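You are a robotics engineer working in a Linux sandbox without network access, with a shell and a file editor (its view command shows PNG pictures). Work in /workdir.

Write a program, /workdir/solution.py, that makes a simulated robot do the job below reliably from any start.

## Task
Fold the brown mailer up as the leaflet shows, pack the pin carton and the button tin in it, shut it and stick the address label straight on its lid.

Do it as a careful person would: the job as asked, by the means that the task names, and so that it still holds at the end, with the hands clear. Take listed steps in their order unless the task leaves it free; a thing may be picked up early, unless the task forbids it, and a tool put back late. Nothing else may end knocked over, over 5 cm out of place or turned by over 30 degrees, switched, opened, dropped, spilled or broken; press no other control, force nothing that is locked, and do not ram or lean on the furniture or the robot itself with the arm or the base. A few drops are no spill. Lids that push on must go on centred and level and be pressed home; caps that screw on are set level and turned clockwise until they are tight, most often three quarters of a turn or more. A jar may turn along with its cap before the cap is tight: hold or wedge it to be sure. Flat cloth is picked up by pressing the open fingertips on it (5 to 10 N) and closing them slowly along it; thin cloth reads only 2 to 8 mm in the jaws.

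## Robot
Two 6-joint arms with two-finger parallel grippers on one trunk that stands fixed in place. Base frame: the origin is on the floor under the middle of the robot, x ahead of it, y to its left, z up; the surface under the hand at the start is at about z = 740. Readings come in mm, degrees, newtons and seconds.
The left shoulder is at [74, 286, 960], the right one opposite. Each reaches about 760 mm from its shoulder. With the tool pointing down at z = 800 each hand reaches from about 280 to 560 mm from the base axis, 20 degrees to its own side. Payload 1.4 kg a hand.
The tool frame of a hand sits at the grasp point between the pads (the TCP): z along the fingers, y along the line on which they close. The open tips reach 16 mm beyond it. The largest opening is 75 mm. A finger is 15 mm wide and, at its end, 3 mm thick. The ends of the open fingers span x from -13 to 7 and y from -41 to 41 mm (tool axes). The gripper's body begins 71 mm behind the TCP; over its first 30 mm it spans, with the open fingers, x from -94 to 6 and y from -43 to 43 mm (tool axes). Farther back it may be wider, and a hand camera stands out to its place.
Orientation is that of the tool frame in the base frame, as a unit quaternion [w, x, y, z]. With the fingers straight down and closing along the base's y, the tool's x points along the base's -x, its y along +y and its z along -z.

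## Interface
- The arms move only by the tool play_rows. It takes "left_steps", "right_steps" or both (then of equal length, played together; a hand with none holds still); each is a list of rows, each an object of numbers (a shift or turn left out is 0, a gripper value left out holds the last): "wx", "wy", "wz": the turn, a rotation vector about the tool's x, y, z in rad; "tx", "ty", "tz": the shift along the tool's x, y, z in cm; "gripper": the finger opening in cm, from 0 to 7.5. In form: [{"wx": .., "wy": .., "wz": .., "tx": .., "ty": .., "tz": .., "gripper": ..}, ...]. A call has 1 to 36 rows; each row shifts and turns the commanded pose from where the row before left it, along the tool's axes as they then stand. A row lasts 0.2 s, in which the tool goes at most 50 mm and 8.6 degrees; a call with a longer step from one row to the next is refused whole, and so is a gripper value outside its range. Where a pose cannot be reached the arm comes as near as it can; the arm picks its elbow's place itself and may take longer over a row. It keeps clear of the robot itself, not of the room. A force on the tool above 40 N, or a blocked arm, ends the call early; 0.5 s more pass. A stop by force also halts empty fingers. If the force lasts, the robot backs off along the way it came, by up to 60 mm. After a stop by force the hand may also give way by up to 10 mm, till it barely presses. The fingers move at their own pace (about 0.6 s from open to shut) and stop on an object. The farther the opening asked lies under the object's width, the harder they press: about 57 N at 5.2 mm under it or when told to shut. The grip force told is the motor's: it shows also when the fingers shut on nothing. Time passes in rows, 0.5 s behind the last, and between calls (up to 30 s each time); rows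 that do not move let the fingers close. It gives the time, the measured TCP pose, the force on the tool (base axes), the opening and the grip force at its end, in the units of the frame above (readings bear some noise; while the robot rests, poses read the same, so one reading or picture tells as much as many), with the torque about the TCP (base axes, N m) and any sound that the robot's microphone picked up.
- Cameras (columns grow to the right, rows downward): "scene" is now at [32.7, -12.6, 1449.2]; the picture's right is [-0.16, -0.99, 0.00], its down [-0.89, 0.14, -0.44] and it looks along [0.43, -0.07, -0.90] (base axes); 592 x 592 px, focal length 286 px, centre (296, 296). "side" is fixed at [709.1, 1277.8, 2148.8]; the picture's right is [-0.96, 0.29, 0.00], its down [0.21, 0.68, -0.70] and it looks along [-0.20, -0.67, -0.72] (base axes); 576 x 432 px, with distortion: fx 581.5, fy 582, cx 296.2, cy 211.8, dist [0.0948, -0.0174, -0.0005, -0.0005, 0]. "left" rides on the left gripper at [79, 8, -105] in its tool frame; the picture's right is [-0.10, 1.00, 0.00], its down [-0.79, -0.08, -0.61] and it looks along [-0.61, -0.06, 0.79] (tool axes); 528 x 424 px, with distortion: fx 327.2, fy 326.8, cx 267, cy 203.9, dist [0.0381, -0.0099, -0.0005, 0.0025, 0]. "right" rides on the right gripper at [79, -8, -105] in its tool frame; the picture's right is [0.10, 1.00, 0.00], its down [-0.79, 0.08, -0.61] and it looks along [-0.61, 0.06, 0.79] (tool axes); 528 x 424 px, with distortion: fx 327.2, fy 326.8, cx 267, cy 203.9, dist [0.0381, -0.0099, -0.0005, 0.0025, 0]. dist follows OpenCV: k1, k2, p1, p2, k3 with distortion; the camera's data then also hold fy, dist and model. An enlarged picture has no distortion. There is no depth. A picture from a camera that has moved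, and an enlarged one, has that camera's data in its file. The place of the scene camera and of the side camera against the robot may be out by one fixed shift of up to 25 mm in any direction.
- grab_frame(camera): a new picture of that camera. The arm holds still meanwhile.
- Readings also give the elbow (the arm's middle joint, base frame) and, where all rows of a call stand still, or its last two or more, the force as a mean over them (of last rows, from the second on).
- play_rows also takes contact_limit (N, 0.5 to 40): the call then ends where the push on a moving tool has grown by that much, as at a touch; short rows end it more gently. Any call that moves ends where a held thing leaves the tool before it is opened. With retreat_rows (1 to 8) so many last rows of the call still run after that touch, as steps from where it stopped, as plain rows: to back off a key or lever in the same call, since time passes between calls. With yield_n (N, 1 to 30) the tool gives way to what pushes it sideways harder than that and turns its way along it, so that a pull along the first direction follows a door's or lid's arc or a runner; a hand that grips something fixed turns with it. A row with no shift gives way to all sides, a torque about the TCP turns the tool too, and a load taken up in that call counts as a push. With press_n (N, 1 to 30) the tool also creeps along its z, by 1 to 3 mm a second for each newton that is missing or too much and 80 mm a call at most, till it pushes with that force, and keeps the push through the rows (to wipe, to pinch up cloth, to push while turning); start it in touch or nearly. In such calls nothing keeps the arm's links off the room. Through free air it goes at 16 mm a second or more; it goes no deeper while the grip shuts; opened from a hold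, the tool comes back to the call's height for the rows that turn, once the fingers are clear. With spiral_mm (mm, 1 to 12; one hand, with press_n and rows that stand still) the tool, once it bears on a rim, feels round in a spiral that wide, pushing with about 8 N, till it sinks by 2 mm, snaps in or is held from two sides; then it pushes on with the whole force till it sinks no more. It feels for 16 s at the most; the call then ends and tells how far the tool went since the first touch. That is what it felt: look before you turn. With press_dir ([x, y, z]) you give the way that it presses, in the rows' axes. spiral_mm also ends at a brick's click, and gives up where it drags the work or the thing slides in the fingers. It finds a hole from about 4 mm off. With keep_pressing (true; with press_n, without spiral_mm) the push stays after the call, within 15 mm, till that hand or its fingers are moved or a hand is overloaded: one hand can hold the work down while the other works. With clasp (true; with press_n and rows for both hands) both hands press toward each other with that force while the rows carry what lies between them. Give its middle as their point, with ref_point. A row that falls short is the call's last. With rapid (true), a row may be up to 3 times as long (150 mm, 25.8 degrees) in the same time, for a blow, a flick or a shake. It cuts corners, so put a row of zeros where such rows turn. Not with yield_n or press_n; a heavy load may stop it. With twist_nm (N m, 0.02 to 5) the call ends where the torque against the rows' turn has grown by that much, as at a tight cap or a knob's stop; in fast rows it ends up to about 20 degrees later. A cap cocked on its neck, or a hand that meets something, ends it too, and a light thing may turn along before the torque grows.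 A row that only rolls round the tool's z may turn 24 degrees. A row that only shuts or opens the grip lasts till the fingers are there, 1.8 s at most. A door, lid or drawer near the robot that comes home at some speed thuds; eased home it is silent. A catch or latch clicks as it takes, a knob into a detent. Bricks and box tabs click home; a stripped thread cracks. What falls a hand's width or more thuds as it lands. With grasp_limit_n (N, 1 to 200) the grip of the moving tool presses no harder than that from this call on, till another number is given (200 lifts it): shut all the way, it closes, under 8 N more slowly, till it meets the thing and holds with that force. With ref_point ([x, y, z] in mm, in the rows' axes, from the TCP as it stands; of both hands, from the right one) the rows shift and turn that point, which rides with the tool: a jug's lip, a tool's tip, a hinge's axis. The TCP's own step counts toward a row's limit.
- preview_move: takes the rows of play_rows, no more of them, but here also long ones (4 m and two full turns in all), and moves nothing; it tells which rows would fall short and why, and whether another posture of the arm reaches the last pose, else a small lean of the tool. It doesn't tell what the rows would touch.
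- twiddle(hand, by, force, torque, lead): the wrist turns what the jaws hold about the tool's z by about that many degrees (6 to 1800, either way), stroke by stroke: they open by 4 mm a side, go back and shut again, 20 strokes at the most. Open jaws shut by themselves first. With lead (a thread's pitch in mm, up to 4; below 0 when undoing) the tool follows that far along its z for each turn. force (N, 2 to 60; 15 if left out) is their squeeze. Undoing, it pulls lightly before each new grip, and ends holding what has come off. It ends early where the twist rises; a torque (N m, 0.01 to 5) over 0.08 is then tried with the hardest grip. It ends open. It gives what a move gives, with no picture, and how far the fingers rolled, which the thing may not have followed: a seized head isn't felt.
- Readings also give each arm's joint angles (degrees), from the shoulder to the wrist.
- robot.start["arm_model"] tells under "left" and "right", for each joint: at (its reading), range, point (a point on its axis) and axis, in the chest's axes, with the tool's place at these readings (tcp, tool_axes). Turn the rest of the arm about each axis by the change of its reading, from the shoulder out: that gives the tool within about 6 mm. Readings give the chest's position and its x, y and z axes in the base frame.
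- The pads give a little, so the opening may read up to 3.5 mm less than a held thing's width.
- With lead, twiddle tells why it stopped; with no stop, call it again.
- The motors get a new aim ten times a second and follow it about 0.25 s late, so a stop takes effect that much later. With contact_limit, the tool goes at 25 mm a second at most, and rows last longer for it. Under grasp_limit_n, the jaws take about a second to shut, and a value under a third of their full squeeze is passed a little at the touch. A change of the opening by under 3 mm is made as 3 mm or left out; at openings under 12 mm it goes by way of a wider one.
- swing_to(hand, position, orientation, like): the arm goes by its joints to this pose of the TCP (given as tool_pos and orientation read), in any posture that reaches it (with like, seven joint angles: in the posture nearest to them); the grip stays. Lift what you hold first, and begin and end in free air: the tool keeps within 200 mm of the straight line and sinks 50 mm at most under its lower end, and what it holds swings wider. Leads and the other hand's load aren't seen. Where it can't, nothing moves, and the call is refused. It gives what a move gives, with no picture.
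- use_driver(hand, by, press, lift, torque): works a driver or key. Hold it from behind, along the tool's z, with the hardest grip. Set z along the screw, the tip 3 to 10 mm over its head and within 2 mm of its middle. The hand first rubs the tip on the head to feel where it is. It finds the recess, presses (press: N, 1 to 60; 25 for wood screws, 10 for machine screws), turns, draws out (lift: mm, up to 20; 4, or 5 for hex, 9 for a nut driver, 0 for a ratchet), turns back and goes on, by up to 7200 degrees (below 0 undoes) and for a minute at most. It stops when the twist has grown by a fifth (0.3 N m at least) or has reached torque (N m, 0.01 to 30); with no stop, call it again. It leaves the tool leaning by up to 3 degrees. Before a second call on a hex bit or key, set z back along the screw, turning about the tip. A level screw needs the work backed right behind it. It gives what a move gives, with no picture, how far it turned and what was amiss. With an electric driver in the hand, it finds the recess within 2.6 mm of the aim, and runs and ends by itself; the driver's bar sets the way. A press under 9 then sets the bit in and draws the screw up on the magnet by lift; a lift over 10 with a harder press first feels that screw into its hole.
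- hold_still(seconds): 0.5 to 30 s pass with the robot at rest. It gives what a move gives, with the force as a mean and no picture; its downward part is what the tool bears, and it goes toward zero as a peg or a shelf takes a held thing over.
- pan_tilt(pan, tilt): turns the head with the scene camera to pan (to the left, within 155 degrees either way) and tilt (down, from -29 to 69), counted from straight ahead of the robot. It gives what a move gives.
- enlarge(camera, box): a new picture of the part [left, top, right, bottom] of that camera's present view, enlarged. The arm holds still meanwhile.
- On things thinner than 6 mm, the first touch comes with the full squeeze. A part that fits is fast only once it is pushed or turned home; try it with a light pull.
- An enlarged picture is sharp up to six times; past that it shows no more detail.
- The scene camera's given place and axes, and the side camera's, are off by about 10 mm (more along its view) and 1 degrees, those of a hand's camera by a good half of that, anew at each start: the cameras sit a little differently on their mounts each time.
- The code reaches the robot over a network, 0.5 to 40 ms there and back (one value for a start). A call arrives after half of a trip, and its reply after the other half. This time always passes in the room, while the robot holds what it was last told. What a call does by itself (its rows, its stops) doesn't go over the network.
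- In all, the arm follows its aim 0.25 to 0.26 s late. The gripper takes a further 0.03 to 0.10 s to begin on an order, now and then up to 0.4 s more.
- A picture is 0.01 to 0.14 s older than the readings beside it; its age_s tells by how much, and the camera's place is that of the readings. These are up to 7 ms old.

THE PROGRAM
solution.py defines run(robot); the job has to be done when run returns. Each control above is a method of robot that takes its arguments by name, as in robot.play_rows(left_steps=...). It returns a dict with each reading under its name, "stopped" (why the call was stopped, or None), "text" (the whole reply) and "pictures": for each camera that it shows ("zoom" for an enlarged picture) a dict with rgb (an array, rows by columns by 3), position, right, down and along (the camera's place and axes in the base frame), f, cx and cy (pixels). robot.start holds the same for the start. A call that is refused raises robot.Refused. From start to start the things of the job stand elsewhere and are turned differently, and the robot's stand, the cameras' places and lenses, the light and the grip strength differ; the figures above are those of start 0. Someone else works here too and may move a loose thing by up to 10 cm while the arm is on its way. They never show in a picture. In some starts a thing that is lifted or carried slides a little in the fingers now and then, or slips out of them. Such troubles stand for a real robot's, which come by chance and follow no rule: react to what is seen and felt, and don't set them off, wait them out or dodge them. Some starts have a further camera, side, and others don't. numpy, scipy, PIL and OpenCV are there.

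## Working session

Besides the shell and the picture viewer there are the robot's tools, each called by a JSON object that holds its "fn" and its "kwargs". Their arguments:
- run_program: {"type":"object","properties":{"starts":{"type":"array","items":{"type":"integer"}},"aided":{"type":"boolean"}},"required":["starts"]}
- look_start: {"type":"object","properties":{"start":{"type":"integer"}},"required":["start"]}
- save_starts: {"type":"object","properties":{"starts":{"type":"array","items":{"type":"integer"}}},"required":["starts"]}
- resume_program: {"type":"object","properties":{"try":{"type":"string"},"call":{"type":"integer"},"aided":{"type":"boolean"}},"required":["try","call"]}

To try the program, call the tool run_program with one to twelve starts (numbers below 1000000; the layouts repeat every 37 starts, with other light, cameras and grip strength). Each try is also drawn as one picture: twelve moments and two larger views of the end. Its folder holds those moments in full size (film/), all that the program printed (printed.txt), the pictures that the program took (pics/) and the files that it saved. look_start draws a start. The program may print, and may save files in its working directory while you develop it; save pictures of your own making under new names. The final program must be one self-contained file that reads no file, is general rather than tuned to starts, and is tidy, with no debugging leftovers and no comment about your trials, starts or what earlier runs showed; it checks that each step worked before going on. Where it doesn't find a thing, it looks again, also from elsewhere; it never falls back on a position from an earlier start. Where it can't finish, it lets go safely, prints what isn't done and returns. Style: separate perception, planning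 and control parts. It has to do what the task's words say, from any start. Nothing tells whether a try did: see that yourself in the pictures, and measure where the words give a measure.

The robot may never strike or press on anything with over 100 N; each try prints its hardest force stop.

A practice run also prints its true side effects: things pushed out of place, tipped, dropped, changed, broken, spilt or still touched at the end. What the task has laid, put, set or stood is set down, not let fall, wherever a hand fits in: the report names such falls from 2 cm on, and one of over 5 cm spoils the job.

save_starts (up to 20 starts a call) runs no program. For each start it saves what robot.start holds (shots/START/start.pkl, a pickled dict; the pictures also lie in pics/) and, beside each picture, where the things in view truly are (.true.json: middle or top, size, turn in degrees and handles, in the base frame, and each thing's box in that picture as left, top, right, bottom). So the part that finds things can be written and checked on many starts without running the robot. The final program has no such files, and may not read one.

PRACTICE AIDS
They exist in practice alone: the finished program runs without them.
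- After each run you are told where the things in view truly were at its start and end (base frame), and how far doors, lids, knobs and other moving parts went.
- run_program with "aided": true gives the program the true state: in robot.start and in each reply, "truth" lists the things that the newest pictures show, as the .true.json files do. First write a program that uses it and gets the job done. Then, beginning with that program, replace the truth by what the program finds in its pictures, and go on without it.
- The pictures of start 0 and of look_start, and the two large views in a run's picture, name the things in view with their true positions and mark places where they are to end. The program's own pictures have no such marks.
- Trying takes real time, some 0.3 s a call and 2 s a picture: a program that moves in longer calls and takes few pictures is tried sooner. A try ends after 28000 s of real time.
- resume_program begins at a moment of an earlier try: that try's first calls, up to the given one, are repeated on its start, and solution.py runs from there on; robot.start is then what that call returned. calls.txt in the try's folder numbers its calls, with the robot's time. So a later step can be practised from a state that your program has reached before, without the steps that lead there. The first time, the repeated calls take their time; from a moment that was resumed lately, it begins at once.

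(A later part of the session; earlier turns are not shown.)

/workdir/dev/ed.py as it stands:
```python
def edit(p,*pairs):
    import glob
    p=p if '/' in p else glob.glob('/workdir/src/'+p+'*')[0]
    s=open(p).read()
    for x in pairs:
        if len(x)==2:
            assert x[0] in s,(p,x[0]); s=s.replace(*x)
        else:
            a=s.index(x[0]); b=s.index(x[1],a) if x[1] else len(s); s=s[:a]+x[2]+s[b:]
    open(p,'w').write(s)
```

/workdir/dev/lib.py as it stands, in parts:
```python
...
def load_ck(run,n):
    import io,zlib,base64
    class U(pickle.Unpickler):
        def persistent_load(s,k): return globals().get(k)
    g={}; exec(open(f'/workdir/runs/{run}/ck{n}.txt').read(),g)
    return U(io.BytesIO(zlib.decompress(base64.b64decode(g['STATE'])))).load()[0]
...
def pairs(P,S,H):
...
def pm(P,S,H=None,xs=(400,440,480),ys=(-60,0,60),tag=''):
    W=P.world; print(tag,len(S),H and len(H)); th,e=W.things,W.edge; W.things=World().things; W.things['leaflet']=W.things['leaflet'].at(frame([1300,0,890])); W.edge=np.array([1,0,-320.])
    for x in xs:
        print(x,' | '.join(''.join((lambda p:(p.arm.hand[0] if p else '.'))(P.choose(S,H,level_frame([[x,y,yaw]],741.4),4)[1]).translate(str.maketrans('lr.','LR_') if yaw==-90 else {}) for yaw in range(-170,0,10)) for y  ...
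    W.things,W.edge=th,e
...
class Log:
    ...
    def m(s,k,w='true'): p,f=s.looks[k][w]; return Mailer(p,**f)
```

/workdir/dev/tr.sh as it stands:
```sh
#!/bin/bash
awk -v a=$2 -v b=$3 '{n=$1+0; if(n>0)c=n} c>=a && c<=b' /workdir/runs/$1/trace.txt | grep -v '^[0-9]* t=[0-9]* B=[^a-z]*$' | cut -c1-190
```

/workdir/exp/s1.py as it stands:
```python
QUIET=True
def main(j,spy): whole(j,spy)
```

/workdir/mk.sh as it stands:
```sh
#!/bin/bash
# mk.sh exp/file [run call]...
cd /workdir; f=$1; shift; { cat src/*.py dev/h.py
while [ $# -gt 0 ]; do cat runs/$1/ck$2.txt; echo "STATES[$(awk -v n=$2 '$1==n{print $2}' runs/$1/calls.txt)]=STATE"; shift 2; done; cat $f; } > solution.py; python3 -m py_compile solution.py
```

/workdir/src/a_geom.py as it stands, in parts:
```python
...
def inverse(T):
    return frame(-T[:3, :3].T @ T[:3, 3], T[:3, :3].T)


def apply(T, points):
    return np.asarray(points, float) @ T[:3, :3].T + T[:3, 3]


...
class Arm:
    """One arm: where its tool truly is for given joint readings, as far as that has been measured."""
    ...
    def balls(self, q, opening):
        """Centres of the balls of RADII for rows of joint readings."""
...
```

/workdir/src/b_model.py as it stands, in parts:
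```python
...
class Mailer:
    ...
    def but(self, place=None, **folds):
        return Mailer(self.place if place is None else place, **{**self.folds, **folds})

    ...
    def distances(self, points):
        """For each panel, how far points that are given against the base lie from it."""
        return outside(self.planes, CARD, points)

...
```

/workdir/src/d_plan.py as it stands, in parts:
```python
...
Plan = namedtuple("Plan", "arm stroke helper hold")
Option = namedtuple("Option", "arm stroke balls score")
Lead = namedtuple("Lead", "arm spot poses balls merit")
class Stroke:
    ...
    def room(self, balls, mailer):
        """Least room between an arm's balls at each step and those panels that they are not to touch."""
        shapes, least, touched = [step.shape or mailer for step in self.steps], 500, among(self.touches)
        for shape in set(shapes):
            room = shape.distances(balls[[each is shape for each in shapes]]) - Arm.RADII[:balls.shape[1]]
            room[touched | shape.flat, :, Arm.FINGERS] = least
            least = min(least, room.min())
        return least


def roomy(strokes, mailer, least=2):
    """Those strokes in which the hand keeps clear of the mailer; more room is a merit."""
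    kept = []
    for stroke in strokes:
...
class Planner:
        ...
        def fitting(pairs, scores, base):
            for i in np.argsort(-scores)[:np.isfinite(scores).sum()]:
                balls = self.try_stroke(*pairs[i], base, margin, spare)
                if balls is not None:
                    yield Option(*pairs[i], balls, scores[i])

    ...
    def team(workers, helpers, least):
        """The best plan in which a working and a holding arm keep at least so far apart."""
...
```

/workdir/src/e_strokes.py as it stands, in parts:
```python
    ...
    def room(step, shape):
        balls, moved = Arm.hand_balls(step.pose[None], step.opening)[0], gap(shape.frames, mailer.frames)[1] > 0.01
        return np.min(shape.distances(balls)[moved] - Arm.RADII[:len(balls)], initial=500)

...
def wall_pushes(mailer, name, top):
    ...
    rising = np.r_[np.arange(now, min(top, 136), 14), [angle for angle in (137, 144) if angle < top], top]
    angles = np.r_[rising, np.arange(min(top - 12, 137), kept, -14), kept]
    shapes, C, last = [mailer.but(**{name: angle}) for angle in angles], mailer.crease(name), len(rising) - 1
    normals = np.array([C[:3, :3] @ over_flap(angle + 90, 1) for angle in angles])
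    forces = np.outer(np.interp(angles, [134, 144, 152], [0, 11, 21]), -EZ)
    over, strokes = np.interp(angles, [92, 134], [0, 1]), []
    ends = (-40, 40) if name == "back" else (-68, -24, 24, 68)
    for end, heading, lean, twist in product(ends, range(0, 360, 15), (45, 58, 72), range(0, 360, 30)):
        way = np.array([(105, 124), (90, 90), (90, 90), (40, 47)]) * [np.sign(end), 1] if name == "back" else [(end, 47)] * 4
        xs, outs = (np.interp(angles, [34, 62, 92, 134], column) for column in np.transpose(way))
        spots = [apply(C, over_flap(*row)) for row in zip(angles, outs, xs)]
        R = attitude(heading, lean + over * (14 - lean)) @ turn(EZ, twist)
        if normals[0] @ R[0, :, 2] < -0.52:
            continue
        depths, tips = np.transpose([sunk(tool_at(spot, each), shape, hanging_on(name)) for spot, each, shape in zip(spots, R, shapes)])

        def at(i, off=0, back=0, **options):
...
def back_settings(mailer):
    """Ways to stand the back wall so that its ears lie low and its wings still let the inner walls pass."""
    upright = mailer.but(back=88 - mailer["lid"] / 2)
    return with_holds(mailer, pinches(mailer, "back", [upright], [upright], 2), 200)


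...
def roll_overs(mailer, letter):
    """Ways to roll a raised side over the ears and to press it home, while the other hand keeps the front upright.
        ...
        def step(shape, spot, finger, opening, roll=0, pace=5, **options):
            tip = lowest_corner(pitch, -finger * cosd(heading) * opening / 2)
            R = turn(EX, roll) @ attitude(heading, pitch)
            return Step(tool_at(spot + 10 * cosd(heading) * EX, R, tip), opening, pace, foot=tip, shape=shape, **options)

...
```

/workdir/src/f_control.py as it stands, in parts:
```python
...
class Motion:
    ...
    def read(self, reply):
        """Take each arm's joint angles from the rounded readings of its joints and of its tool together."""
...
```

{"fn": "resume_program", "kwargs": {"try": "129_start33", "call": 787, "aided": true}}

```text
start 33: the program ran to its end; ended at 1947 s after 16 calls; force stops 0; side effects: pc box lid is still touched; pc box left roll is still touched; picture: runs/139_start33/film.png
truly, at the start (base frame, mm): brown mailer middle [472.0, 164.0, 741.0], turned 75.0 degrees; pin carton middle [409.0, 556.0, 748.0], turned -40.0 degrees; brown mailer inside top [468.0, 165.0, 743.0], turned 75.0 degrees; button tin middle [296.0, 508.0, 748.0], turned -59.0 degrees; address label middle [493.0, -204.0, 815.0], turned -125.0 degrees; brown mailer left lid wing middle [286.0, 106.0, 741.0], turned to 0.0 degrees (shut 90.0, open 0.0); brown mailer right lid wing middle [338.0, 306.0, 741.0], turned to 0.0 degrees (shut 90.0, open 0.0); brown mailer tuck flap middle [237.0, 225.0, 741.0], turned to -0.0 degrees (shut 90.0, open 0.0); brown mailer lid middle [312.0, 206.0, 741.0], turned to -0.0 degrees (shut 90.0, open 0.0); brown mailer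 left back ear middle [364.0, 75.0, 741.0], turned to 0.0 degrees (shut 90.0, open 0.0); brown mailer right back ear middle [421.0, 295.0, 741.0], turned to 0.0 degrees (shut 90.0, open 0.0); brown mailer back wall middle [391.0, 185.0, 741.0], turned to -0.0 degrees (shut 90.0, open 0.0); brown mailer left inner wall middle [424.0, -16.0, 741.0], turned to 0.0 degrees (shut 90.0, open 0.0); brown mailer left wall top middle [432.0, 14.0, 741.0], turned to 0.0 degrees (shut 90.0, open 0.0); brown mailer left outer wall middle [441.0, 46.0, 741.0], turned to -0.0 degrees (shut 90.0, open 0.0); brown mailer right outer wall middle [503.0, 283.0, 741.0], turned to -0.0 degrees (shut 90.0, open 0.0)
truly, at the end (base frame, mm): brown mailer middle [412.0, -8.0, 741.0], turned -88.0 degrees; pin carton middle [411.0, 23.0, 751.0], turned 2.0 degrees; brown mailer inside top [416.0, -8.0, 743.0], turned -88.0 degrees; button tin middle [413.0, -45.0, 751.0], turned -178.0 degrees; address label middle [493.0, -204.0, 815.0], turned -125.0 degrees; brown mailer left wall top middle [410.0, 81.0, 800.0], turned to 86.6 degrees (shut 90.0, open 0.0); brown mailer front wall middle [358.0, -10.0, 770.0], turned to 89.4 degrees (shut 90.0, open 0.0); brown mailer tuck flap middle [361.0, -10.0, 769.0], turned to 88.1 degrees (shut 90.0, open 0.0); brown mailer left lid wing middle [411.0, 70.0, 776.0], turned to 102.4 degrees (shut 90.0, open 0.0); brown mailer left inner wall middle [410.0, 79.0, 771.0], turned to 93.8 degrees (shut 90.0, open 0.0); brown mailer left outer wall middle [410.0, 85.0, 771.0], turned to 90.4 degrees (shut 90.0, open 0.0); brown mailer lid middle [413.0, -8.0, 797.0], turned to 91.5 degrees (shut 90.0, open 0.0); brown mailer right front ear middle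 [385.0, -99.0, 769.0], turned to 89.5 degrees (shut 90.0, open 0.0); brown mailer right lid wing middle [416.0, -86.0, 776.0], turned to 101.9 degrees (shut 90.0, open 0.0); brown mailer right wall top middle [415.0, -98.0, 800.0], turned to 81.3 degrees (shut 90.0, open 0.0); brown mailer right inner wall middle [415.0, -94.0, 772.0], turned to 97.9 degrees (shut 90.0, open 0.0)
truly, parts that move: brown mailer left lid wing turns from 90 (shut) to 0 (open) degrees: 0 at the start, 0 to 102.6 on the way, 102.4 at the end; brown mailer right lid wing turns from 90 (shut) to 0 (open) degrees: 0 at the start, 0 to 101.9 on the way, 101.9 at the end; brown mailer tuck flap turns from 90 (shut) to 0 (open) degrees: -0 at the start, -0 to 115.9 on the way, 88.1 at the end; brown mailer lid turns from 90 (shut) to 0 (open) degrees: -0 at the start, -0.2 to 91.5 on the way, 91.5 at the end; brown mailer left back ear turns from 90 (shut) to 0 (open) degrees: 0 at the start, 0 to 0 on the way, 0 at the end; brown mailer right back ear turns from 90 (shut) to 0 (open) degrees: 0 at the start, 0 to 0 on the way, 0 at the end; brown mailer back wall turns from 90 (shut) to 0 (open) degrees: -0 at the start, -0 to 91.3 on the way, 90.9 at the end; brown mailer left inner wall turns from 90 (shut) to 0 (open) degrees: 0 at the start, 0 to 97.9 on the way, 93.8 at the end
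tuck 64.7 65.62096571574295 right [-0.8  0.  -0.6]
1 plan -0/66 true -0.2/64.7 off [0. 4. 3.] aim [1. 4. 4.] edge [  8. 185.] w=75 
11 plan 53/112 true 46.7/115.9 off [2. 4. 4.] aim [ 2. 13.  7.] edge [-38.  79.] w=44 
14 plan 78/103 true 69.6/113.5 off [-1.  3.  7.] aim [ 6. -1. -1.] edge [-42.  42.] w=38 
15 plan 80/96 true 69.3/103.4 off [-3.  8.  7.] aim [ 3. -7. -1.] edge [-51.  42.] w=75 
17 plan 91/88 true 91.5/88.1 off [ 5. -5. -2.] aim [ 16. -19. -14.] edge [-51.   2.] w=75 
real 57 cpu 1
```

```bash
cd /workdir && cat /tmp/w1.txt /tmp/w2.txt; for s in 17 24 25 27 30 33 34 2 13; do echo "== $s"; awk '/^  do /{d=$0} /tuck=-?[0-9]/&&!/^#/{ if(!n++){print d; print substr($0,1,150)} }' runs/129_start$s/trace.txt; done
```

```text
(90, 90), (90, 90) second 180 6
440 .....r.._.ll..... | .....rr._.ll..... | .....rr._..l.....
480 ........_.l...... | ......r._........ | ......r._........
(90, 90), (90, 90) first 161 58
440 rrrrrr.._.lllllll | rrrrrr.._..llllll | rrrrrrr._..llllll
480 rrrrrr.._..llllll | rrrrrr.._..llllll | rrrrrr.._...lllll
(88, 112), (84, 100) second 230 6
440 .....r.._.ll..... | .....rr._.ll..... | .....rr._..l.....
480 ........_.l...... | ........_........ | ......r._........
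(88, 112), (84, 100) first 187 58
440 rrrrrr.._.lllllll | rrrrrr.._..llllll | rrrrrrr._..llllll
480 rrrrrr.._..llllll | rrrrrr.._..llllll | rrrrrr.._...lllll
(78, 108), (76, 98) second 214 6
440 .....r.._.ll..... | .....rr._.ll..... | .....rr._..l.....
480 ........_.l...... | ........_........ | ......r._........
(78, 108), (76, 98) first 179 58
440 rrrrrr.._..llllll | rrrrrr.._..llllll | rrrrrrr._..llllll
480 rrrrr..._..llllll | rrrrrr.._..llllll | rrrrrr.._...lllll
(90, 112), (90, 106) second 234 6
440 .....r.._.ll..... | .....rr._.ll..... | .....rr._..l.....
480 ........_.l...... | ........_........ | ......r._........
(90, 112), (90, 106) first 187 58
440 rrrrrr.._.lllllll | rrrrrr.._..llllll | rrrrrrr._..llllll
480 rrrrrr.._..llllll | rrrrrr.._..llllll | rrrrrr.._...lllll
== 17
  do r z=[-0.7 -0.2 -0.7] at=[173.  92. 179.] n=7 hold [ 0.  0. 18.]
498 t=1243 l tip=[1 -1 0] e=[6 9 9] F=[-2 -3 22] w=0 r tip=[112 66 121] e=[1 7 -1] F=[-1 11 -1] w=2 B=[392 63 -92],0 back=80 lid=8 tuck=-36 
== 24
  do r z=[-0.7 -0.2 -0.7] at=[173.  95. 178.] n=7 hold [ 0.  0. 18.]
500 t=1272 l tip=[0 -1 1] e=[5 8 15] F=[-2 -6 24] w=0 r tip=[110 65 123] e=[1 8 1] F=[-1 10 -0] w=2 B=[431 -25 -101],0 lid=10 tuck=-39 
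== 25
  do l z=[ 0.7 -0.2 -0.7] at=[-173.   97.  178.] n=7 hold [-0.  0. 18.]
503 t=1270 r tip=[12 0 73] e=[-2 1 -1] F=[-4 3 -2] w=0 B=[353 1 -88],0 tuck=-13 
== 27
  do l z=[ 0.7 -0.2 -0.7] at=[-173.   93.  179.] n=7 hold [-0.  0. 18.]
551 t=1393 l tip=[-159 59 171] e=[1 -1 -1] F=[0 -1 -2] w=30 r tip=[12 -2 73] e=[-1 -1 -1] F=[-1 0 -2] w=0 B=[376 -38 -89],0 tuck=-17 
== 30
  do r z=[-0.7 -0.2 -0.7] at=[173.  98. 177.] n=7 hold [ 0.  0. 18.]
405 t=966 l tip=[1 -1 2] e=[12 14 16] F=[-2 -3 21] w=0 r tip=[111 63 122] e=[-1 9 0] F=[-0 10 1] w=2 B=[410 -24 -99],0 wR=2 back=79 lid=10 tuck=-42 
== 33
  do r z=[-0.7 -0.2 -0.7] at=[173. 101. 177.] n=7 hold [ 0.  0. 18.]
475 t=1197 l tip=[3 -2 2] e=[15 14 13] F=[-0 -2 25] w=0 r tip=[113 62 124] e=[0 6 2] F=[-2 11 -1] w=2 B=[375 37 -88],0 back=80 lid=8 tuck=-26 
== 34
  do l z=[ 0.7 -0.2 -0.7] at=[-173.   91.  179.] n=7 hold [-0.  0. 18.]
484 t=1277 r tip=[12 0 72] e=[0 -0 -2] F=[-1 0 -2] w=0 B=[372 -62 -91],0 tuck=-17 
== 2
  do r z=[-0.6  0.2 -0.8] at=[ 76.  74. 273.] n=15 hold [-79.  55.  98.]
685 t=1724 l tip=[-67 56 90] e=[1 -2 -1] F=[-2 -2 3] w=2 r tip=[41 53 169] e=[-6 23 18] F=[2 3 9] w=0 B=[425 22 -93],0 tuck=37 back=90 
== 13
  do r z=[-0.5  0.4 -0.8] at=[ 72.  59. 274.] n=15 hold [-79.  53.  98.]
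855 t=2249 l tip=[-67 55 93] e=[-0 1 1] F=[1 -3 0] w=2 r tip=[48 17 152] e=[0 1 6] F=[1 -1 4] w=0 B=[431 62 -90],1 tuck=108 lid=3 
```

```bash
cd /workdir && sed -i 's/(105, 124), (90, 90), (90, 90), (40, 47)/(105, 124), (78, 108), (76, 98), (40, 47)/' src/e_strokes.py; sed -n '/def options/,/def route/p' src/d_plan.py | head -90; dev/tr.sh 129_start30 395 409 | cut -c1-170; dev/tr.sh 129_start24 489 501 | cut -c1-170
```

```text
396 t=947 l tip=[-15 -0 74] e=[-1 -1 1] F=[-1 -2 2] w=0 B=[410 -24 -99],0  
399 t=951 l tip=[2 -3 1] e=[12 12 15] F=[1 1 23] w=0 B=[410 -24 -99],0  
400 t=956 r tip=[160 96 165] e=[-2 2 -1] F=[-1 -8 -1] w=28 B=[410 -24 -99],0  
401 t=958 r tip=[115 80 118] e=[2 -1 -0] F=[1 1 1] w=28 B=[410 -24 -99],0  
402 t=959 r tip=[113 82 119] e=[1 1 1] F=[2 -6 -0] w=28 B=[410 -24 -99],0  
403 t=960 r tip=[112 82 119] e=[0 -0 1] F=[1 -3 1] w=28 B=[410 -24 -99],0  
404 t=962 r tip=[112 84 120] e=[-0 0 1] F=[0 3 5] w=2 B=[410 -24 -99],0  
   ! 405 ['the left forearm leant on something, up to 8 N']
405 t=966 l tip=[1 -1 2] e=[12 14 16] F=[-2 -3 21] w=0 r tip=[111 63 122] e=[-1 9 0] F=[-0 10 1] w=2 B=[410 -24 -99],0 wR=2 back=79 lid=10 tuck=-42 
   ! 406 ['the left forearm leant on something, up to 7 N']
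406 t=968 r tip=[111 59 122] e=[-1 5 -0] F=[1 -1 -1] w=26 B=[410 -24 -99],0 back=82 lid=-0 tuck=-21 
407 t=970 r tip=[161 53 171] e=[-1 -2 -1] F=[-1 -2 -1] w=30 B=[410 -24 -99],0  
408 t=974 l tip=[-13 0 72] e=[0 0 -2] F=[1 0 -3] w=0 r tip=[161 52 171] e=[-0 -2 -1] F=[1 -1 -2] w=30 B=[410 -24 -99],0  
409 t=979 l tip=[-137 -124 330] e=[-0 -1 0] F=[0 1 1] w=75 B=[410 -24 -99],0  
490 t=1252 l tip=[-12 -2 75] e=[1 -1 2] F=[-2 -1 1] w=0 B=[429 -24 -99],0  
493 t=1256 l tip=[2 -1 1] e=[6 5 15] F=[-1 -1 24] w=0 B=[429 -24 -99],0  
494 t=1261 r tip=[160 91 169] e=[-1 1 2] F=[-0 -3 0] w=28 B=[429 -24 -99],0  
495 t=1263 r tip=[113 79 119] e=[1 -1 -0] F=[1 1 0] w=28 B=[429 -24 -99],0  
496 t=1264 r tip=[112 82 120] e=[0 2 1] F=[1 -6 0] w=28 B=[429 -24 -99],0  
499 t=1268 r tip=[112 81 120] e=[0 -0 2] F=[1 -7 -0] w=2 B=[429 -24 -99],0 back=77 
   ! 500 ['the left forearm leant on something, up to 9 N']
500 t=1272 l tip=[0 -1 1] e=[5 8 15] F=[-2 -6 24] w=0 r tip=[110 65 123] e=[1 8 1] F=[-1 10 -0] w=2 B=[431 -25 -101],0 lid=10 tuck=-39 
   ! 501 ['the left forearm leant on something, up to 7 N']
501 t=1274 r tip=[111 61 121] e=[1 3 -1] F=[0 2 0] w=26 B=[431 -25 -101],0 back=82 lid=-0 tuck=-19 
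```

```bash
cd /workdir && sed -n 222,345p src/d_plan.py; sed -n '/^class Arm/,/def __init__/p' src/a_geom.py; grep -h "leant" runs/129_start*/trace.txt | sed 's/.*\[//' | sort | uniq -c | sort -rn | head -20
```

```text
            trip.append(chosen.pop(norm(chosen - trip[-1]).argmin()))
        return trip

    @staticmethod
    def slack(arm, stroke, bases):
        """Degrees that an arm keeps from its limits in a stroke, for each frame of the mailer's base."""
        rows, slack = arm.reach(bases[:, None] @ stroke.poses, exact=False)
        jumps = np.abs(np.diff(rows, axis=1)).max((1, 2)) > 1.3
        return np.where(jumps, -1, slack.min(1))

    def try_stroke(self, arm, stroke, base, margin, spare=()):
        """The arm's balls through a stroke, or None if it would run into something."""
        if (self.world.on_table(apply(base, stroke.footing)) < 8 + margin).any():
            return None
        solids = BODY + [solid for name, solid in self.world.things.items() if name not in ITEMS]
        if any((solid.distance(apply(base, stroke.swept)) < 10).any() for solid in solids):
            return None
        balls = arm.balls(arm.reach(base @ stroke.poses, exact=False)[0], stroke.openings)
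        if self.room(balls, spare, stroke.forces).min() < 6 + margin or height(balls, Arm.BEHIND_FINGERS).min() < 3:
            return None
        if height(balls, Arm.WHOLE).min() < -5:
            return None
        return balls if stroke.room(apply(inverse(base), balls), self.world.mailer) >= 1 else None

    def choose(self, strokes, holds, bases, margin=0, spare=(), arms=None):
        """The first of the bases at which one of the strokes can be done, and the best plan for it there.

        The other hand does one of the holds meanwhile, unless that is None.
        """
        def ranked(options, arms=None):
            pairs = list(product(arms or self.arms, options))
            slack = np.array([self.slack(arm, stroke, bases) for arm, stroke in pairs]).reshape(-1, len(bases))
            merit = np.array([stroke.merit + self.random.uniform(0, self.whim) for _, stroke in pairs])[:, None]
            return pairs, np.where(slack > 2.5 + margin / 4, np.minimum(slack, 20) + merit, -np.inf)

        def fitting(pairs, scores, base):
            for i in np.argsort(-scores)[:np.isfinite(scores).sum()]:
                balls = self.try_stroke(*pairs[i], base, margin, spare)
                if balls is not None:
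                    yield Option(*pairs[i], balls, scores[i])

        if not strokes or holds == []:
            return None, None
        pairs, scores = ranked(strokes, arms)
        indices = np.flatnonzero(np.isfinite(scores).any(0))
        bases, scores = bases[indices], scores[:, indices]
        helping, help_scores = ranked(holds) if holds and len(bases) else (None, None)
        for k, base in enumerate(bases):
            workers = list(islice(fitting(pairs, scores[:, k], base), 24 if holds else 1))
            if workers and not holds:
                return indices[k], Plan(workers[0].arm, workers[0].stroke, None, None)
            plan = workers and self.team(workers, list(fitting(helping, help_scores[:, k], base)), 18 + margin / 2)
            if plan:
                return indices[k], plan
        return None, None

    @staticmethod
    def team(workers, helpers, least):
        """The best plan in which a working and a holding arm keep at least so far apart."""
        best, most = None, -np.inf
        held = np.reshape([each.balls[len(each.stroke.work) - 1] for each in helpers], (-1, 1, len(Arm.RADII), 3))
        for worker in workers:
            others = np.flatnonzero([each.arm is not worker.arm for each in helpers])
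            for i, rough in zip(others, apart(worker.balls[::2], held[others], Arm.FEW).min(1)):
                score = worker.score + helpers[i].score
                if rough > least and score + min(rough, 40) > most:
                    room = apart(worker.balls, held[i]).min()
                    if room > least and score + min(room, 40) > most:
                        best, most = Plan(*worker[:2], *helpers[i][:2]), score + min(room, 40)
        return best

    def here(self, strokes, holds=None, **options):
        return self.choose(strokes, holds, self.world.mailer.base[None], **options)[1]

    def slides(self):
        """Places to which the mailer can be slid, what it costs to get there, and the place before each."""
        mailer = self.world.mailer
        axes = [np.arange(250, 620, 20), np.arange(-320, 380, 20), np.arange(0, 360, 10.0)]
        places = np.stack(np.meshgrid(*axes, indexing="ij"), -1)
        index = np.arange(places.size // 3).reshape(places.shape[:3])
        places = places.reshape(-1, 3)
        start = (norm((places - mailer.place)[:, :2]) + abs(wrap(places[:, 2] - mailer.place[2]))).argmin()

        cell, corner = 4, np.array([-100, -800, 0])
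        floor = np.stack(np.meshgrid(np.arange(300), np.arange(400), 0, indexing="ij"), -1)[:, :, 0] * cell + corner
        floor = floor + (TABLE + 5) * EZ
        free = np.min([solid.distance(floor) for solid in self.world.things.values()] + [norm(floor[..., :2]) - 60], 0)
        rim = np.vstack([apply(mailer.folded(name), np.vstack([hull, along_outline(hull, 30, 10)[0]]))
                         for name, hull in HULLS.items()])
        turned = rim @ turn(EZ, axes[2]).transpose(0, 2, 1)
        spots = (places[::len(axes[2]), None, None, :2] + turned[..., :2]).reshape(len(places), -1, 2)
        cells = np.clip(np.round((spots - corner[:2]) / cell).astype(int), 0, [299, 399])
        room = free[cells[..., 0], cells[..., 1]].min(1)
        room = np.minimum(room, np.where(rim[:, 2] > 25, spots[..., 0] - 165, 500).min(1))
        support = np.minimum(self.world.on_table(places), self.world.on_table(spots.mean(1))) - 35
        room = np.minimum(room, support)
        for place in self.shunned:
            room = np.minimum(room, np.where(akin(places, place, 45), 4, 500))
        toll = 1 + (np.maximum(30 - room, 0) / 8) ** 2 + 20 * np.maximum(4 - room, 0)

        sources, targets, costs = [], [], []
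        for dx, dy, dyaw in product((-1, 0, 1), repeat=3):
            a = index[max(0, -dx):len(axes[0]) - max(0, dx), max(0, -dy):len(axes[1]) - max(0, dy)].ravel()
            b = np.roll(index, (-dx, -dy, -dyaw), (0, 1, 2)).ravel()[a]
            sources.append(a), targets.append(b)
            costs.append(norm(np.array([20 * dx, 20 * dy, 20 * dyaw])) * (toll[a] + toll[b]) / 2)
        graph = coo_matrix((np.concatenate(costs), (np.concatenate(sources), np.concatenate(targets))))
        cost, before = dijkstra(graph.tocsr(), indices=start, return_predecessors=True)
        corners = level_frame(places, 0)[:, :2] @ np.c_[HULLS["base"], np.ones(4)].T
        steady = self.world.on_table(corners.transpose(0, 2, 1)).min(1) > 0
        return places, np.where(steady & (room > 10), cost, np.inf), before

    def route(self, strokes, holds=None, away=0, **options):
        """Places through which the mailer is slid, at least so far away, to where one of the strokes can be done."""
        places, cost, before = self.slides()
        cost = cost + 2 * np.hypot(norm(places[:, :2] - self.HANDY[:2]), 6 * wrap(places[:, 2] - self.HANDY[2]))
        cost[akin(places, self.world.mailer.place, away)] = np.inf
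        order = np.argsort(cost)[:min(3000, np.isfinite(cost).sum())]
        for margin, first in product((12, 4), range(0, len(order), 200)):
            chunk = order[first:first + 200]
            found, _ = self.choose(strokes, holds, level_frame(places[chunk], TABLE + CARD / 2), margin, **options)
            if found is not None:
                nodes = [chunk[found]]
                while before[nodes[-1]] >= 0:
class Arm:
    """One arm: where its tool truly is for given joint readings, as far as that has been measured."""

    PLAY = np.radians([0.09, 0.07, 0.02, 0.03, 0.08, 0.08])
    FLEX = np.radians([0, 0.081, -0.022, 0.313, 0.176, 0])
    WRIST_PLAY = np.radians([0, 0, 0, 0.15, 0, 0])
    GAIN = np.radians([0.12, -0.28, 0.07, 0.1, -0.21, 0.03])
    GIVE = np.radians([0.19, 0.2, 0.16, 5, 5, 6.4]) / 1000  # how far each joint yields to a torque of 1 N mm
    MIDDLE = np.radians([40, 35, 75, 60, 90, 0])
    LEAN = about(1000 * EZ, EY, -0.8)
    WEIGHTS = np.triu(np.ones((6, 5)), -1) * np.array([1.47, 0.98, 0.47, 0.4, 0.7]) * 9.81e-3

    # Balls (x, y, z, radius) in the tool frame that stand for one shut finger and for the rest of the hand.
    FINGER = np.array([(x, radius, z, radius) for z, radius, back, count in
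                       ((14, 2, -6, 2), (4, 3, -14, 3), (-7, 4, -23, 3), (-20, 6.5, -33, 3), (-36, 10, -45, 3),
                        (-56, 14, -58, 3)) for x in np.linspace(back, 7 - radius, count)])
    PALM = np.array([(x, y, -80, 11) for x in (-85, -58, -30, -3) for y in (-34, 0, 34)]
                    + [(-44, 0, -125, 36), (15, 0, -122, 12), (45, 0, -118, 12), (84, 0, -112, 25)], float)
    RADII = np.r_[FINGER[:, 3].repeat(2), PALM[:, 3], 36, 42, 50, 45, 50, 50, 50, 50, 50, 45]
    TIPS, FINGERS, BEHIND_FINGERS, HAND, UPPER, WHOLE = np.s_[:4, :34, 34:, :50, 56:, :]
    FEW = [0, 34, 36, 43, 45, 49, 51, 52]
    PARTS = np.s_[0:34:2, 1:34:2, 34:47, 47:50, 50:52, 52:57, 56:]  # fingers, palm, camera, wrist, forearm, upper arm

    def __init__(self, start, hand):
      3 'the right forearm leant on something, up to 6 N']
      3 'the left forearm leant on something, up to 7 N']
      2 'the right forearm leant on something, up to 8 N']
      2 'the left forearm leant on something, up to 8 N']
      2 'the left forearm leant on something, up to 6 N']
      1 'the right forearm leant on something, up to 7 N']
      1 'the left forearm leant on something, up to 9 N']
      1 'the left forearm leant on something, up to 5 N']
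      1 'the left forearm leant on something, up to 4 N']
```

```bash
cd /workdir && python3 - <<'EOF'
exec(open('dev/ed.py').read())
edit('a',('TIPS, FINGERS, BEHIND_FINGERS, HAND, UPPER, WHOLE = np.s_[:4, :34, 34:, :50, 56:, :]','TIPS, FINGERS, BEHIND_FINGERS, HAND, BEHIND_HAND, UPPER, WHOLE = np.s_[:4, :34, 34:, :50, 50:, 56:, :]'))
edit('d',('''            least = min(least, room.min())
        return least
''','''            least = min(least, room.min())
        return least

    def folds_into(self, balls):
        """Whether the stroke takes a panel to where the other arm stands."""
        return any((step.shape.distances(balls) - Arm.RADII)[:, Arm.BEHIND_HAND].min() < 1 for step in self.work if step.shape)
'''),('''            plan = workers and self.team(workers, list(fitting(helping, help_scores[:, k], base)), 18 + margin / 2)
''','''            helpers = workers and [each for each in fitting(helping, help_scores[:, k], base)
                                   if not workers[0].stroke.folds_into(apply(inverse(base), each.held))]
            plan = helpers and self.team(workers, helpers, 18 + margin / 2)
'''),('"arm stroke balls score"','"arm stroke balls held score"'),
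('yield Option(*pairs[i], balls, scores[i])','yield Option(*pairs[i], balls, balls[len(pairs[i][1].work) - 1], scores[i])'),
('held = np.reshape([each.balls[len(each.stroke.work) - 1] for each in helpers], (-1, 1, len(Arm.RADII), 3))','held = np.array([each.held for each in helpers])[:, None]'))
EOF
grep -n "Option(" src/*.py; cat > /tmp/w.py <<'EOF'
exec(open('/workdir/dev/lib.py').read())
P=load_ck('129_start30',395)['planner']; m=P.world.mailer; print({k:round(v) for k,v in m.folds.items() if abs(v)>1})
for b in (77,83,93):
    S,H=back_settings(m.but(back=b)); P.world.mailer=m.but(back=b); pm(P,S,H,xs=(360,400,440,480),tag=f'set {b}')
P.world.mailer=m=m.but(back=87)
for l in 'LR':
    P.world.mailer=mm=m.but(**{'outer'+l:50}); S,H=roll_overs(mm,l); pm(P,S,H,xs=(360,400,440,480),tag='roll'+l)
EOF
python3 /tmp/w.py; cat dev/off.py
```

```text
src/d_plan.py:265:                    yield Option(*pairs[i], balls, balls[len(pairs[i][1].work) - 1], scores[i])
{'front': 83, 'back': 75, 'lid': -2, 'tuck': 2, 'back_earR': 75, 'front_earR': 89, 'outerL': 42, 'innerL': 6, 'back_earL': 81, 'front_earL': 92, 'wingL': 2}
set 77 6 92
360 rrrrrrrrLllllllll | rrrrrrrrLllllllll | rrrrrrrrRllllllll
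400 rrrrrrrrLllllllll | rrrrrrrr_llllllll | rrrrrrrrRllllllll
440 rrrrrrr._llllllll | rrrrrrrr_llllllll | rrrrrrrr_llllllll
480 rrrrrrr._llllllll | rrrrrrr._.lllllll | rrrrrrr._.lllllll
set 83 6 91
360 rrrrrrrrLllllllll | rrrrrrrrRllllllll | rrrrrrrrRllllllll
400 rrrrrrrrLllllllll | rrrrrrrrLllllllll | rrrrrrrrRllllllll
440 rrrrrrrrLllllllll | rrrrrrrrLllllllll | rrrrrrrrRllllllll
480 rrrrrrrr_llllllll | rrrrrrrr_llllllll | rrrrrrrr_llllllll
set 93 6 62
360 rr.rrrrrLllllllll | rrrrrrrrLllllllll | rrrrrrrrLllllllll
400 rrrrrrrrLllllllll | rrrrrrrrRllllllll | rrrrrrrrRllllllll
440 rrrrrrrrLllllllll | rrrrrrrrRllllllll | rrrrrrrrRllllllll
480 rrrrrrrrLllllllll | rrrrrrrrLllllllll | rrrrrrrrRllllllll
rollL 3 30
360 .....lllL........ | .....lllL........ | .....lllL........
400 ...lllllLl....... | ...lllllLl....... | ....llllLl.......
440 ....llllLll...... | ....llllLll...... | ....llllLll......
480 .....lllLll...... | .....lllLll...... | .....lllLlll.....
rollR 3 26
360 ........_..r..... | ........_.rr..... | ........_........
400 ........_..r..... | ........_.rrr.... | ........_........
440 ........_rrr..... | ........_.rrr.... | ........_...r....
480 .......r_rrr..... | .......r_.rr..... | ........R.rr.....
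exec(open('/workdir/dev/lib.py').read())
class Fake:
    def __init__(s,st): s.start=st
class FM(Motion):
    rows=0
    def play(s,tracks,carrying=False,**o):
        for a,t in tracks.items():
            a.aim=np.array(t[-1][0]); a.q=a.aim.copy()
            if t[-1][1] is not None: a.opening=s.asked[a.hand]=t[-1][1]
            if o.get('grasp_limit_n') in (6,12) and a.opening==0: a.opening=51
        s.rows+=len(t)+3; s.clicks+=RNG.random()<.012 or 0; return True
RNG=np.random.default_rng(1)
def _look(s,*a,**k):
    s.watch(); m=s.world.mailer
    fixed={n for c in 'LR' if m.side_is_home(c) for n in side_at_home(c)}
    s.seen=s.world.mailer=m.but(m.place+RNG.normal(0,.5,3),**{n:np.float64(m[n])+(RNG.normal(0,.3) if n not in fixed else 0) for n in PANELS if n!='base'})
Lookout.look=_look
def _fi(s,n): s.hands.go(s.arms[0],s.planner.looks_down(s.arms[0],s.world.things[n].T[:3,3],(240,290))[0])
def _fl(s): s.hands.go(s.arms[1],s.planner.looks_down(s.arms[1],s.world.label[:3,3],(240,290))[0])
Lookout.find_item,Lookout.find_label=_fi,_fl
Hands.mailer_stays=lambda s,a:True
Lookout.still_at=lambda s,*a:True
Lookout.grip_on=lambda s,a,n,g:g
def _li(s,a,g): s.on=True; return a.pose@inverse(peeled(0,0,*g))
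Lookout.label_in=_li
Lookout.label_on_lid=lambda s:np.eye(4) if getattr(s,'on',0) else None
OUT=[]; _pf=Hands.perform
def perform(s,plan,*a,**k):
    r=_pf(s,plan,*a,**k); OUT.append(plan.arm.hand[0]); m=s.world.mailer
    if plan.hold and 'front' in plan.hold.touches: s.world.mailer=m.but(front=min(m['front'],90))
    return r
Hands.perform=perform
class Off(Job):
    def __init__(s,i):
        Job.__init__(s,Fake(shot(i))); s.motion.__class__=FM; s.world.__dict__.update(offline(i)[0].__dict__); OUT.clear(); s.out=OUT
        for a in s.arms: s.hands.park(a)
    def slide(s,r):
        Job.slide(s,r); p=s.mailer.place; s.out.append(f'({p[0]:.0f},{p[1]:.0f},{wrap(p[2]):.0f})')
def go(i):
    j=Off(i); t=time.process_time()
    try:
        for n,f in (('',j.lay_out),('W',j.raise_walls),('E',j.turn_ears),('B',lambda:setattr(j.world,'mailer',j.mailer.but(back=92))),('S',j.close_sides),('P',lambda:[j.pack('button tin',34,12),j.pack('pin carton',-32,6)]),
                ('Wi',lambda:[j.fold_wing('R'),j.fold_tuck(),j.fold_wing('L')]),('T',j.shut_lid),('L',j.stick_label)):
            j.out.append(' '+n+':'); f()
    except Exception as e:
        j.out.append(' FAIL '+repr(e)); pickle.dump((j.mailer.place,j.mailer.folds,[a.aim for a in j.arms]),open(f'/tmp/fail{i}.pkl','wb'))
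        if not isinstance(e,Trouble): import traceback; traceback.print_exc()
    print(i,''.join(j.out),f'sim {j.motion.rows*.2:.0f} cpu {time.process_time()-t:.0f}',flush=True)
if __name__=='__main__':
    from multiprocessing import Pool
    Pool(2).map(go,[int(a) for a in sys.argv[1:]] or range(37),1)
```

```bash
cd /workdir && timeout 200 python3 dev/off.py 32 35 2>&1 | cut -c1-400; cp -r src old/src_c18; ./mk.sh exp/s1.py
```

```text
35  :(410,40,-60) W:llllll(370,0,-81)l E:l(370,-1,-100)rrrll B: S:lrllll(430,0,-90)rr P:ll Wi:rrrrl T:r L:rr sim 1553 cpu 60
32  :(390,20,-70) W:lllllrl E:l(430,19,-90)rrrrll B: S:lrllll(489,60,-92)rr P:ll Wi:rl(428,-1,-90)rrrl T:r L:rl sim 1617 cpu 71
```

{"fn": "run_program", "kwargs": {"starts": [32,35,36,41,45,53,59,71,68,37,38,40], "aided": true}}

```text
start 32: the program ran to its end; ended at 2380 s after 919 calls; force stops 0; side effects: none; picture: runs/140_start32/film.png
truly, at the start (base frame, mm): brown mailer middle [406.0, 107.0, 741.0], turned 49.0 degrees; pin carton middle [443.0, 397.0, 748.0], turned -164.0 degrees; brown mailer inside top [403.0, 109.0, 743.0], turned 49.0 degrees; button tin middle [376.0, 526.0, 748.0], turned -40.0 degrees; address label middle [337.0, -328.0, 815.0], turned -63.0 degrees; brown mailer left inner wall middle [285.0, -35.0, 741.0], turned to 0.0 degrees (shut 90.0, open 0.0); brown mailer left wall top middle [305.0, -11.0, 741.0], turned to 0.0 degrees (shut 90.0, open 0.0); brown mailer left outer wall middle [327.0, 14.0, 741.0], turned to -0.0 degrees (shut 90.0, open 0.0); brown mailer left back ear middle [270.0, 74.0, 741.0], turned to 0.0 degrees (shut 90.0, open 0.0); brown mailer left front ear middle [394.0, -33.0, 741.0], turned to -0.0 degrees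 (shut 90.0, open 0.0); brown mailer right lid wing middle [348.0, 292.0, 741.0], turned to 0.0 degrees (shut 90.0, open 0.0); brown mailer tuck flap middle [222.0, 264.0, 741.0], turned to -0.0 degrees (shut 90.0, open 0.0); brown mailer lid middle [281.0, 214.0, 741.0], turned to -0.0 degrees (shut 90.0, open 0.0); brown mailer left lid wing middle [214.0, 136.0, 741.0], turned to 0.0 degrees (shut 90.0, open 0.0); brown mailer right back ear middle [418.0, 246.0, 741.0], turned to 0.0 degrees (shut 90.0, open 0.0); brown mailer back wall middle [343.0, 161.0, 741.0], turned to -0.0 degrees (shut 90.0, open 0.0)
truly, at the end (base frame, mm): brown mailer middle [428.0, -25.0, 741.0], turned -92.0 degrees; pin carton middle [431.0, 7.0, 751.0], turned 177.0 degrees; brown mailer inside top [432.0, -25.0, 743.0], turned -92.0 degrees; button tin middle [427.0, -60.0, 751.0], turned -2.0 degrees; address label middle [428.0, -44.0, 799.0], turned -94.0 degrees; label feeder middle [373.0, -310.0, 777.0], turned -63.0 degrees; brown mailer right wall top middle [424.0, -115.0, 800.0], turned to 81.4 degrees (shut 90.0, open 0.0); brown mailer right front ear middle [394.0, -114.0, 769.0], turned to 89.5 degrees (shut 90.0, open 0.0); brown mailer right outer wall middle [424.0, -118.0, 771.0], turned to 89.6 degrees (shut 90.0, open 0.0); brown mailer right inner wall middle [425.0, -111.0, 772.0], turned to 97.8 degrees (shut 90.0, open 0.0); brown mailer right lid wing middle [426.0, -102.0, 776.0], turned to 102.0 degrees (shut 90.0, open 0.0)
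truly, parts that move: brown mailer left inner wall turns from 90 (shut) to 0 (open) degrees: 0 at the start, -0.1 to 107.8 on the way, 95.7 at the end; brown mailer left wall top turns from 90 (shut) to 0 (open) degrees: 0 at the start, 0 to 99 on the way, 83.5 at the end; brown mailer left outer wall turns from 90 (shut) to 0 (open) degrees: -0 at the start, -0.6 to 90.4 on the way, 89.6 at the end; brown mailer left back ear turns from 90 (shut) to 0 (open) degrees: 0 at the start, -51.8 to 145.3 on the way, 89.5 at the end; brown mailer left front ear turns from 90 (shut) to 0 (open) degrees: -0 at the start, -9.2 to 143.9 on the way, 89.5 at the end; brown mailer right lid wing turns from 90 (shut) to 0 (open) degrees: 0 at the start, 0 to 172 on the way, 102 at the end; brown mailer tuck flap turns from 90 (shut) to 0 (open) degrees: -0 at the start, -0 to 116 on the way, 88 at the end; brown mailer lid turns from 90 (shut) to 0 (open) degrees: -0 at the start, -7.1 to 91.5 on the way, 91.5 at the end
END front=89 back=91 lid=92 tuck=88 oR=90 tR=81 iR=98 beR=90 feR=90 wR=102 oL=90 tL=84 iL=96 beL=90 feL=90 wL=102  label [19.  1. 58.] -2 carton [-32.   2.  10.] -91 on tin [35.  0. 10.] 90
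real 3592 cpu 299

start 35: the program ran to its end; ended at 2185 s after 861 calls; force stops 0; side effects: none; picture: runs/140_start35/film.png
truly, at the start (base frame, mm): brown mailer middle [517.0, 130.0, 741.0], turned 51.0 degrees; pin carton middle [589.0, 404.0, 748.0], turned -59.0 degrees; brown mailer inside top [514.0, 132.0, 743.0], turned 51.0 degrees; button tin middle [394.0, 423.0, 748.0], turned -8.0 degrees; address label middle [526.0, -276.0, 815.0], turned -112.0 degrees; brown mailer left inner wall middle [399.0, -15.0, 741.0], turned to 0.0 degrees (shut 90.0, open 0.0); brown mailer left wall top middle [419.0, 10.0, 741.0], turned to 0.0 degrees (shut 90.0, open 0.0); brown mailer left back ear middle [382.0, 93.0, 741.0], turned to 0.0 degrees (shut 90.0, open 0.0); brown mailer tuck flap middle [330.0, 283.0, 741.0], turned to -0.0 degrees (shut 90.0, open 0.0); brown mailer left outer wall middle [440.0, 35.0, 741.0], turned to -0.0 degrees (shut 90.0, open 0.0); brown mailer left lid wing middle [324.0, 154.0, 741.0], turned to 0.0 degrees (shut 90.0, open 0.0); brown mailer lid middle [390.0, 234.0, 741.0], turned to -0.0 degrees (shut 90.0, open 0.0); brown mailer right lid wing middle [455.0, 314.0, 741.0], turned to 0.0 degrees (shut 90.0, open 0.0); brown mailer left front ear middle [509.0, -10.0, 741.0], turned to -0.0 degrees (shut 90.0, open 0.0); brown mailer back wall middle [453.0, 182.0, 741.0], turned to -0.0 degrees (shut 90.0, open 0.0); brown mailer right back ear middle [526.0, 269.0, 741.0], turned to 0.0 degrees (shut 90.0, open 0.0)
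truly, at the end (base frame, mm): brown mailer middle [388.0, 1.0, 741.0], turned -93.0 degrees; pin carton middle [389.0, 31.0, 751.0], turned -3.0 degrees; brown mailer inside top [392.0, 1.0, 743.0], turned -93.0 degrees; button tin middle [383.0, -32.0, 751.0], turned -3.0 degrees; address label middle [389.0, -19.0, 799.0], turned -96.0 degrees; label feeder middle [564.0, -291.0, 777.0], turned -112.0 degrees; brown mailer right wall top middle [383.0, -89.0, 800.0], turned to 82.0 degrees (shut 90.0, open 0.0); brown mailer left wall top middle [392.0, 91.0, 800.0], turned to 81.3 degrees (shut 90.0, open 0.0); brown mailer right front ear middle [353.0, -88.0, 769.0], turned to 89.5 degrees (shut 90.0, open 0.0); brown mailer left front ear middle [361.0, 92.0, 769.0], turned to 89.5 degrees (shut 90.0, open 0.0); brown mailer right outer wall middle [383.0, -92.0, 771.0], turned to 89.6 degrees (shut 90.0, open 0.0); brown mailer left outer wall middle [392.0, 94.0, 771.0], turned to 89.6 degrees (shut 90.0, open 0.0); brown mailer right inner wall middle [384.0, -85.0, 772.0], turned to 97.2 degrees (shut 90.0, open 0.0); brown mailer left inner wall middle [391.0, 87.0, 772.0], turned to 97.9 degrees (shut 90.0, open 0.0); brown mailer right lid wing middle [385.0, -77.0, 776.0], turned to 102.1 degrees (shut 90.0, open 0.0); brown mailer right back ear middle [413.0, -90.0, 769.0], turned to 89.5 degrees (shut 90.0, open 0.0)
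truly, parts that move: brown mailer left inner wall turns from 90 (shut) to 0 (open) degrees: 0 at the start, 0 to 109.3 on the way, 97.9 at the end; brown mailer left wall top turns from 90 (shut) to 0 (open) degrees: 0 at the start, -0.2 to 98.8 on the way, 81.3 at the end; brown mailer left back ear turns from 90 (shut) to 0 (open) degrees: 0 at the start, -65.6 to 140.9 on the way, 89.5 at the end; brown mailer tuck flap turns from 90 (shut) to 0 (open) degrees: -0 at the start, -0 to 116 on the way, 88 at the end; brown mailer left outer wall turns from 90 (shut) to 0 (open) degrees: -0 at the start, -0.2 to 90.4 on the way, 89.6 at the end; brown mailer left lid wing turns from 90 (shut) to 0 (open) degrees: 0 at the start, -0.9 to 172 on the way, 102.1 at the end; brown mailer lid turns from 90 (shut) to 0 (open) degrees: -0 at the start, -3.9 to 91.5 on the way, 91.5 at the end; brown mailer right lid wing turns from 90 (shut) to 0 (open) degrees: 0 at the start, 0 to 172 on the way, 102.1 at the end
END front=89 back=91 lid=92 tuck=88 oR=90 tR=82 iR=97 beR=90 feR=90 wR=102 oL=90 tL=81 iL=98 beL=90 feL=90 wL=102  label [20.  2. 58.] -3 carton [-30.  -1.  10.] 90 on tin [33. -3. 10.] 90
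real 3391 cpu 271

start 36: the program ran to its end; ended at 2179 s after 884 calls; force stops 1, the hardest at 40 N; side effects: none; picture: runs/140_start36/film.png
truly, at the start (base frame, mm): brown mailer middle [531.0, 42.0, 741.0], turned 46.0 degrees; pin carton middle [542.0, 358.0, 748.0], turned 81.0 degrees; brown mailer inside top [528.0, 45.0, 743.0], turned 46.0 degrees; button tin middle [339.0, 503.0, 748.0], turned 178.0 degrees; address label middle [335.0, -312.0, 815.0], turned -60.0 degrees; brown mailer tuck flap middle [355.0, 209.0, 741.0], turned to -0.0 degrees (shut 90.0, open 0.0); brown mailer lid middle [412.0, 156.0, 741.0], turned to -0.0 degrees (shut 90.0, open 0.0); brown mailer left inner wall middle [402.0, -93.0, 741.0], turned to 0.0 degrees (shut 90.0, open 0.0); brown mailer left back ear middle [393.0, 16.0, 741.0], turned to 0.0 degrees (shut 90.0, open 0.0); brown mailer left lid wing middle [340.0, 81.0, 741.0], turned to 0.0 degrees (shut 90.0, open 0.0); brown mailer left wall top middle [424.0, -70.0, 741.0], turned to 0.0 degrees (shut 90.0, open 0.0); brown mailer right lid wing middle [482.0, 231.0, 741.0], turned to 0.0 degrees (shut 90.0, open 0.0); brown mailer left outer wall middle [446.0, -46.0, 741.0], turned to -0.0 degrees (shut 90.0, open 0.0); brown mailer back wall middle [471.0, 100.0, 741.0], turned to -0.0 degrees (shut 90.0, open 0.0); label feeder middle [371.0, -292.0, 777.0], turned -60.0 degrees; brown mailer right back ear middle [550.0, 181.0, 741.0], turned to 0.0 degrees (shut 90.0, open 0.0)
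truly, at the end (base frame, mm): brown mailer middle [432.0, -16.0, 741.0], turned -92.0 degrees; pin carton middle [433.0, 17.0, 751.0], turned 179.0 degrees; brown mailer inside top [436.0, -16.0, 743.0], turned -92.0 degrees; button tin middle [432.0, -52.0, 751.0], turned 178.0 degrees; address label middle [438.0, -37.0, 799.0], turned -93.0 degrees; label feeder middle [371.0, -292.0, 777.0], turned -60.0 degrees; brown mailer right wall top middle [429.0, -106.0, 800.0], turned to 81.5 degrees (shut 90.0, open 0.0); brown mailer right front ear middle [399.0, -105.0, 769.0], turned to 89.5 degrees (shut 90.0, open 0.0); brown mailer right outer wall middle [429.0, -109.0, 771.0], turned to 89.6 degrees (shut 90.0, open 0.0); brown mailer right inner wall middle [429.0, -102.0, 772.0], turned to 97.7 degrees (shut 90.0, open 0.0); brown mailer right lid wing middle [430.0, -94.0, 776.0], turned to 102.0 degrees (shut 90.0, open 0.0)
truly, parts that move: brown mailer tuck flap turns from 90 (shut) to 0 (open) degrees: -0 at the start, -0 to 110.7 on the way, 88 at the end; brown mailer lid turns from 90 (shut) to 0 (open) degrees: -0 at the start, -3 to 91.5 on the way, 91.5 at the end; brown mailer left inner wall turns from 90 (shut) to 0 (open) degrees: 0 at the start, -0.1 to 108.2 on the way, 97.2 at the end; brown mailer left back ear turns from 90 (shut) to 0 (open) degrees: 0 at the start, -40.1 to 141.8 on the way, 89.5 at the end; brown mailer left lid wing turns from 90 (shut) to 0 (open) degrees: 0 at the start, -0.3 to 172 on the way, 101.9 at the end; brown mailer left wall top turns from 90 (shut) to 0 (open) degrees: 0 at the start, 0 to 98.9 on the way, 82.1 at the end; brown mailer right lid wing turns from 90 (shut) to 0 (open) degrees: 0 at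 the start, -2.1 to 172 on the way, 102 at the end; brown mailer left outer wall turns from 90 (shut) to 0 (open) degrees: -0 at the start, -0.1 to 90.4 on the way, 89.6 at the end
END front=89 back=91 lid=92 tuck=88 oR=90 tR=82 iR=98 beR=90 feR=90 wR=102 oL=90 tL=82 iL=97 beL=90 feL=90 wL=102  label [21.  7. 58.] -1 carton [-33.  -0.  10.] -89 on tin [36.  1. 10.] -90
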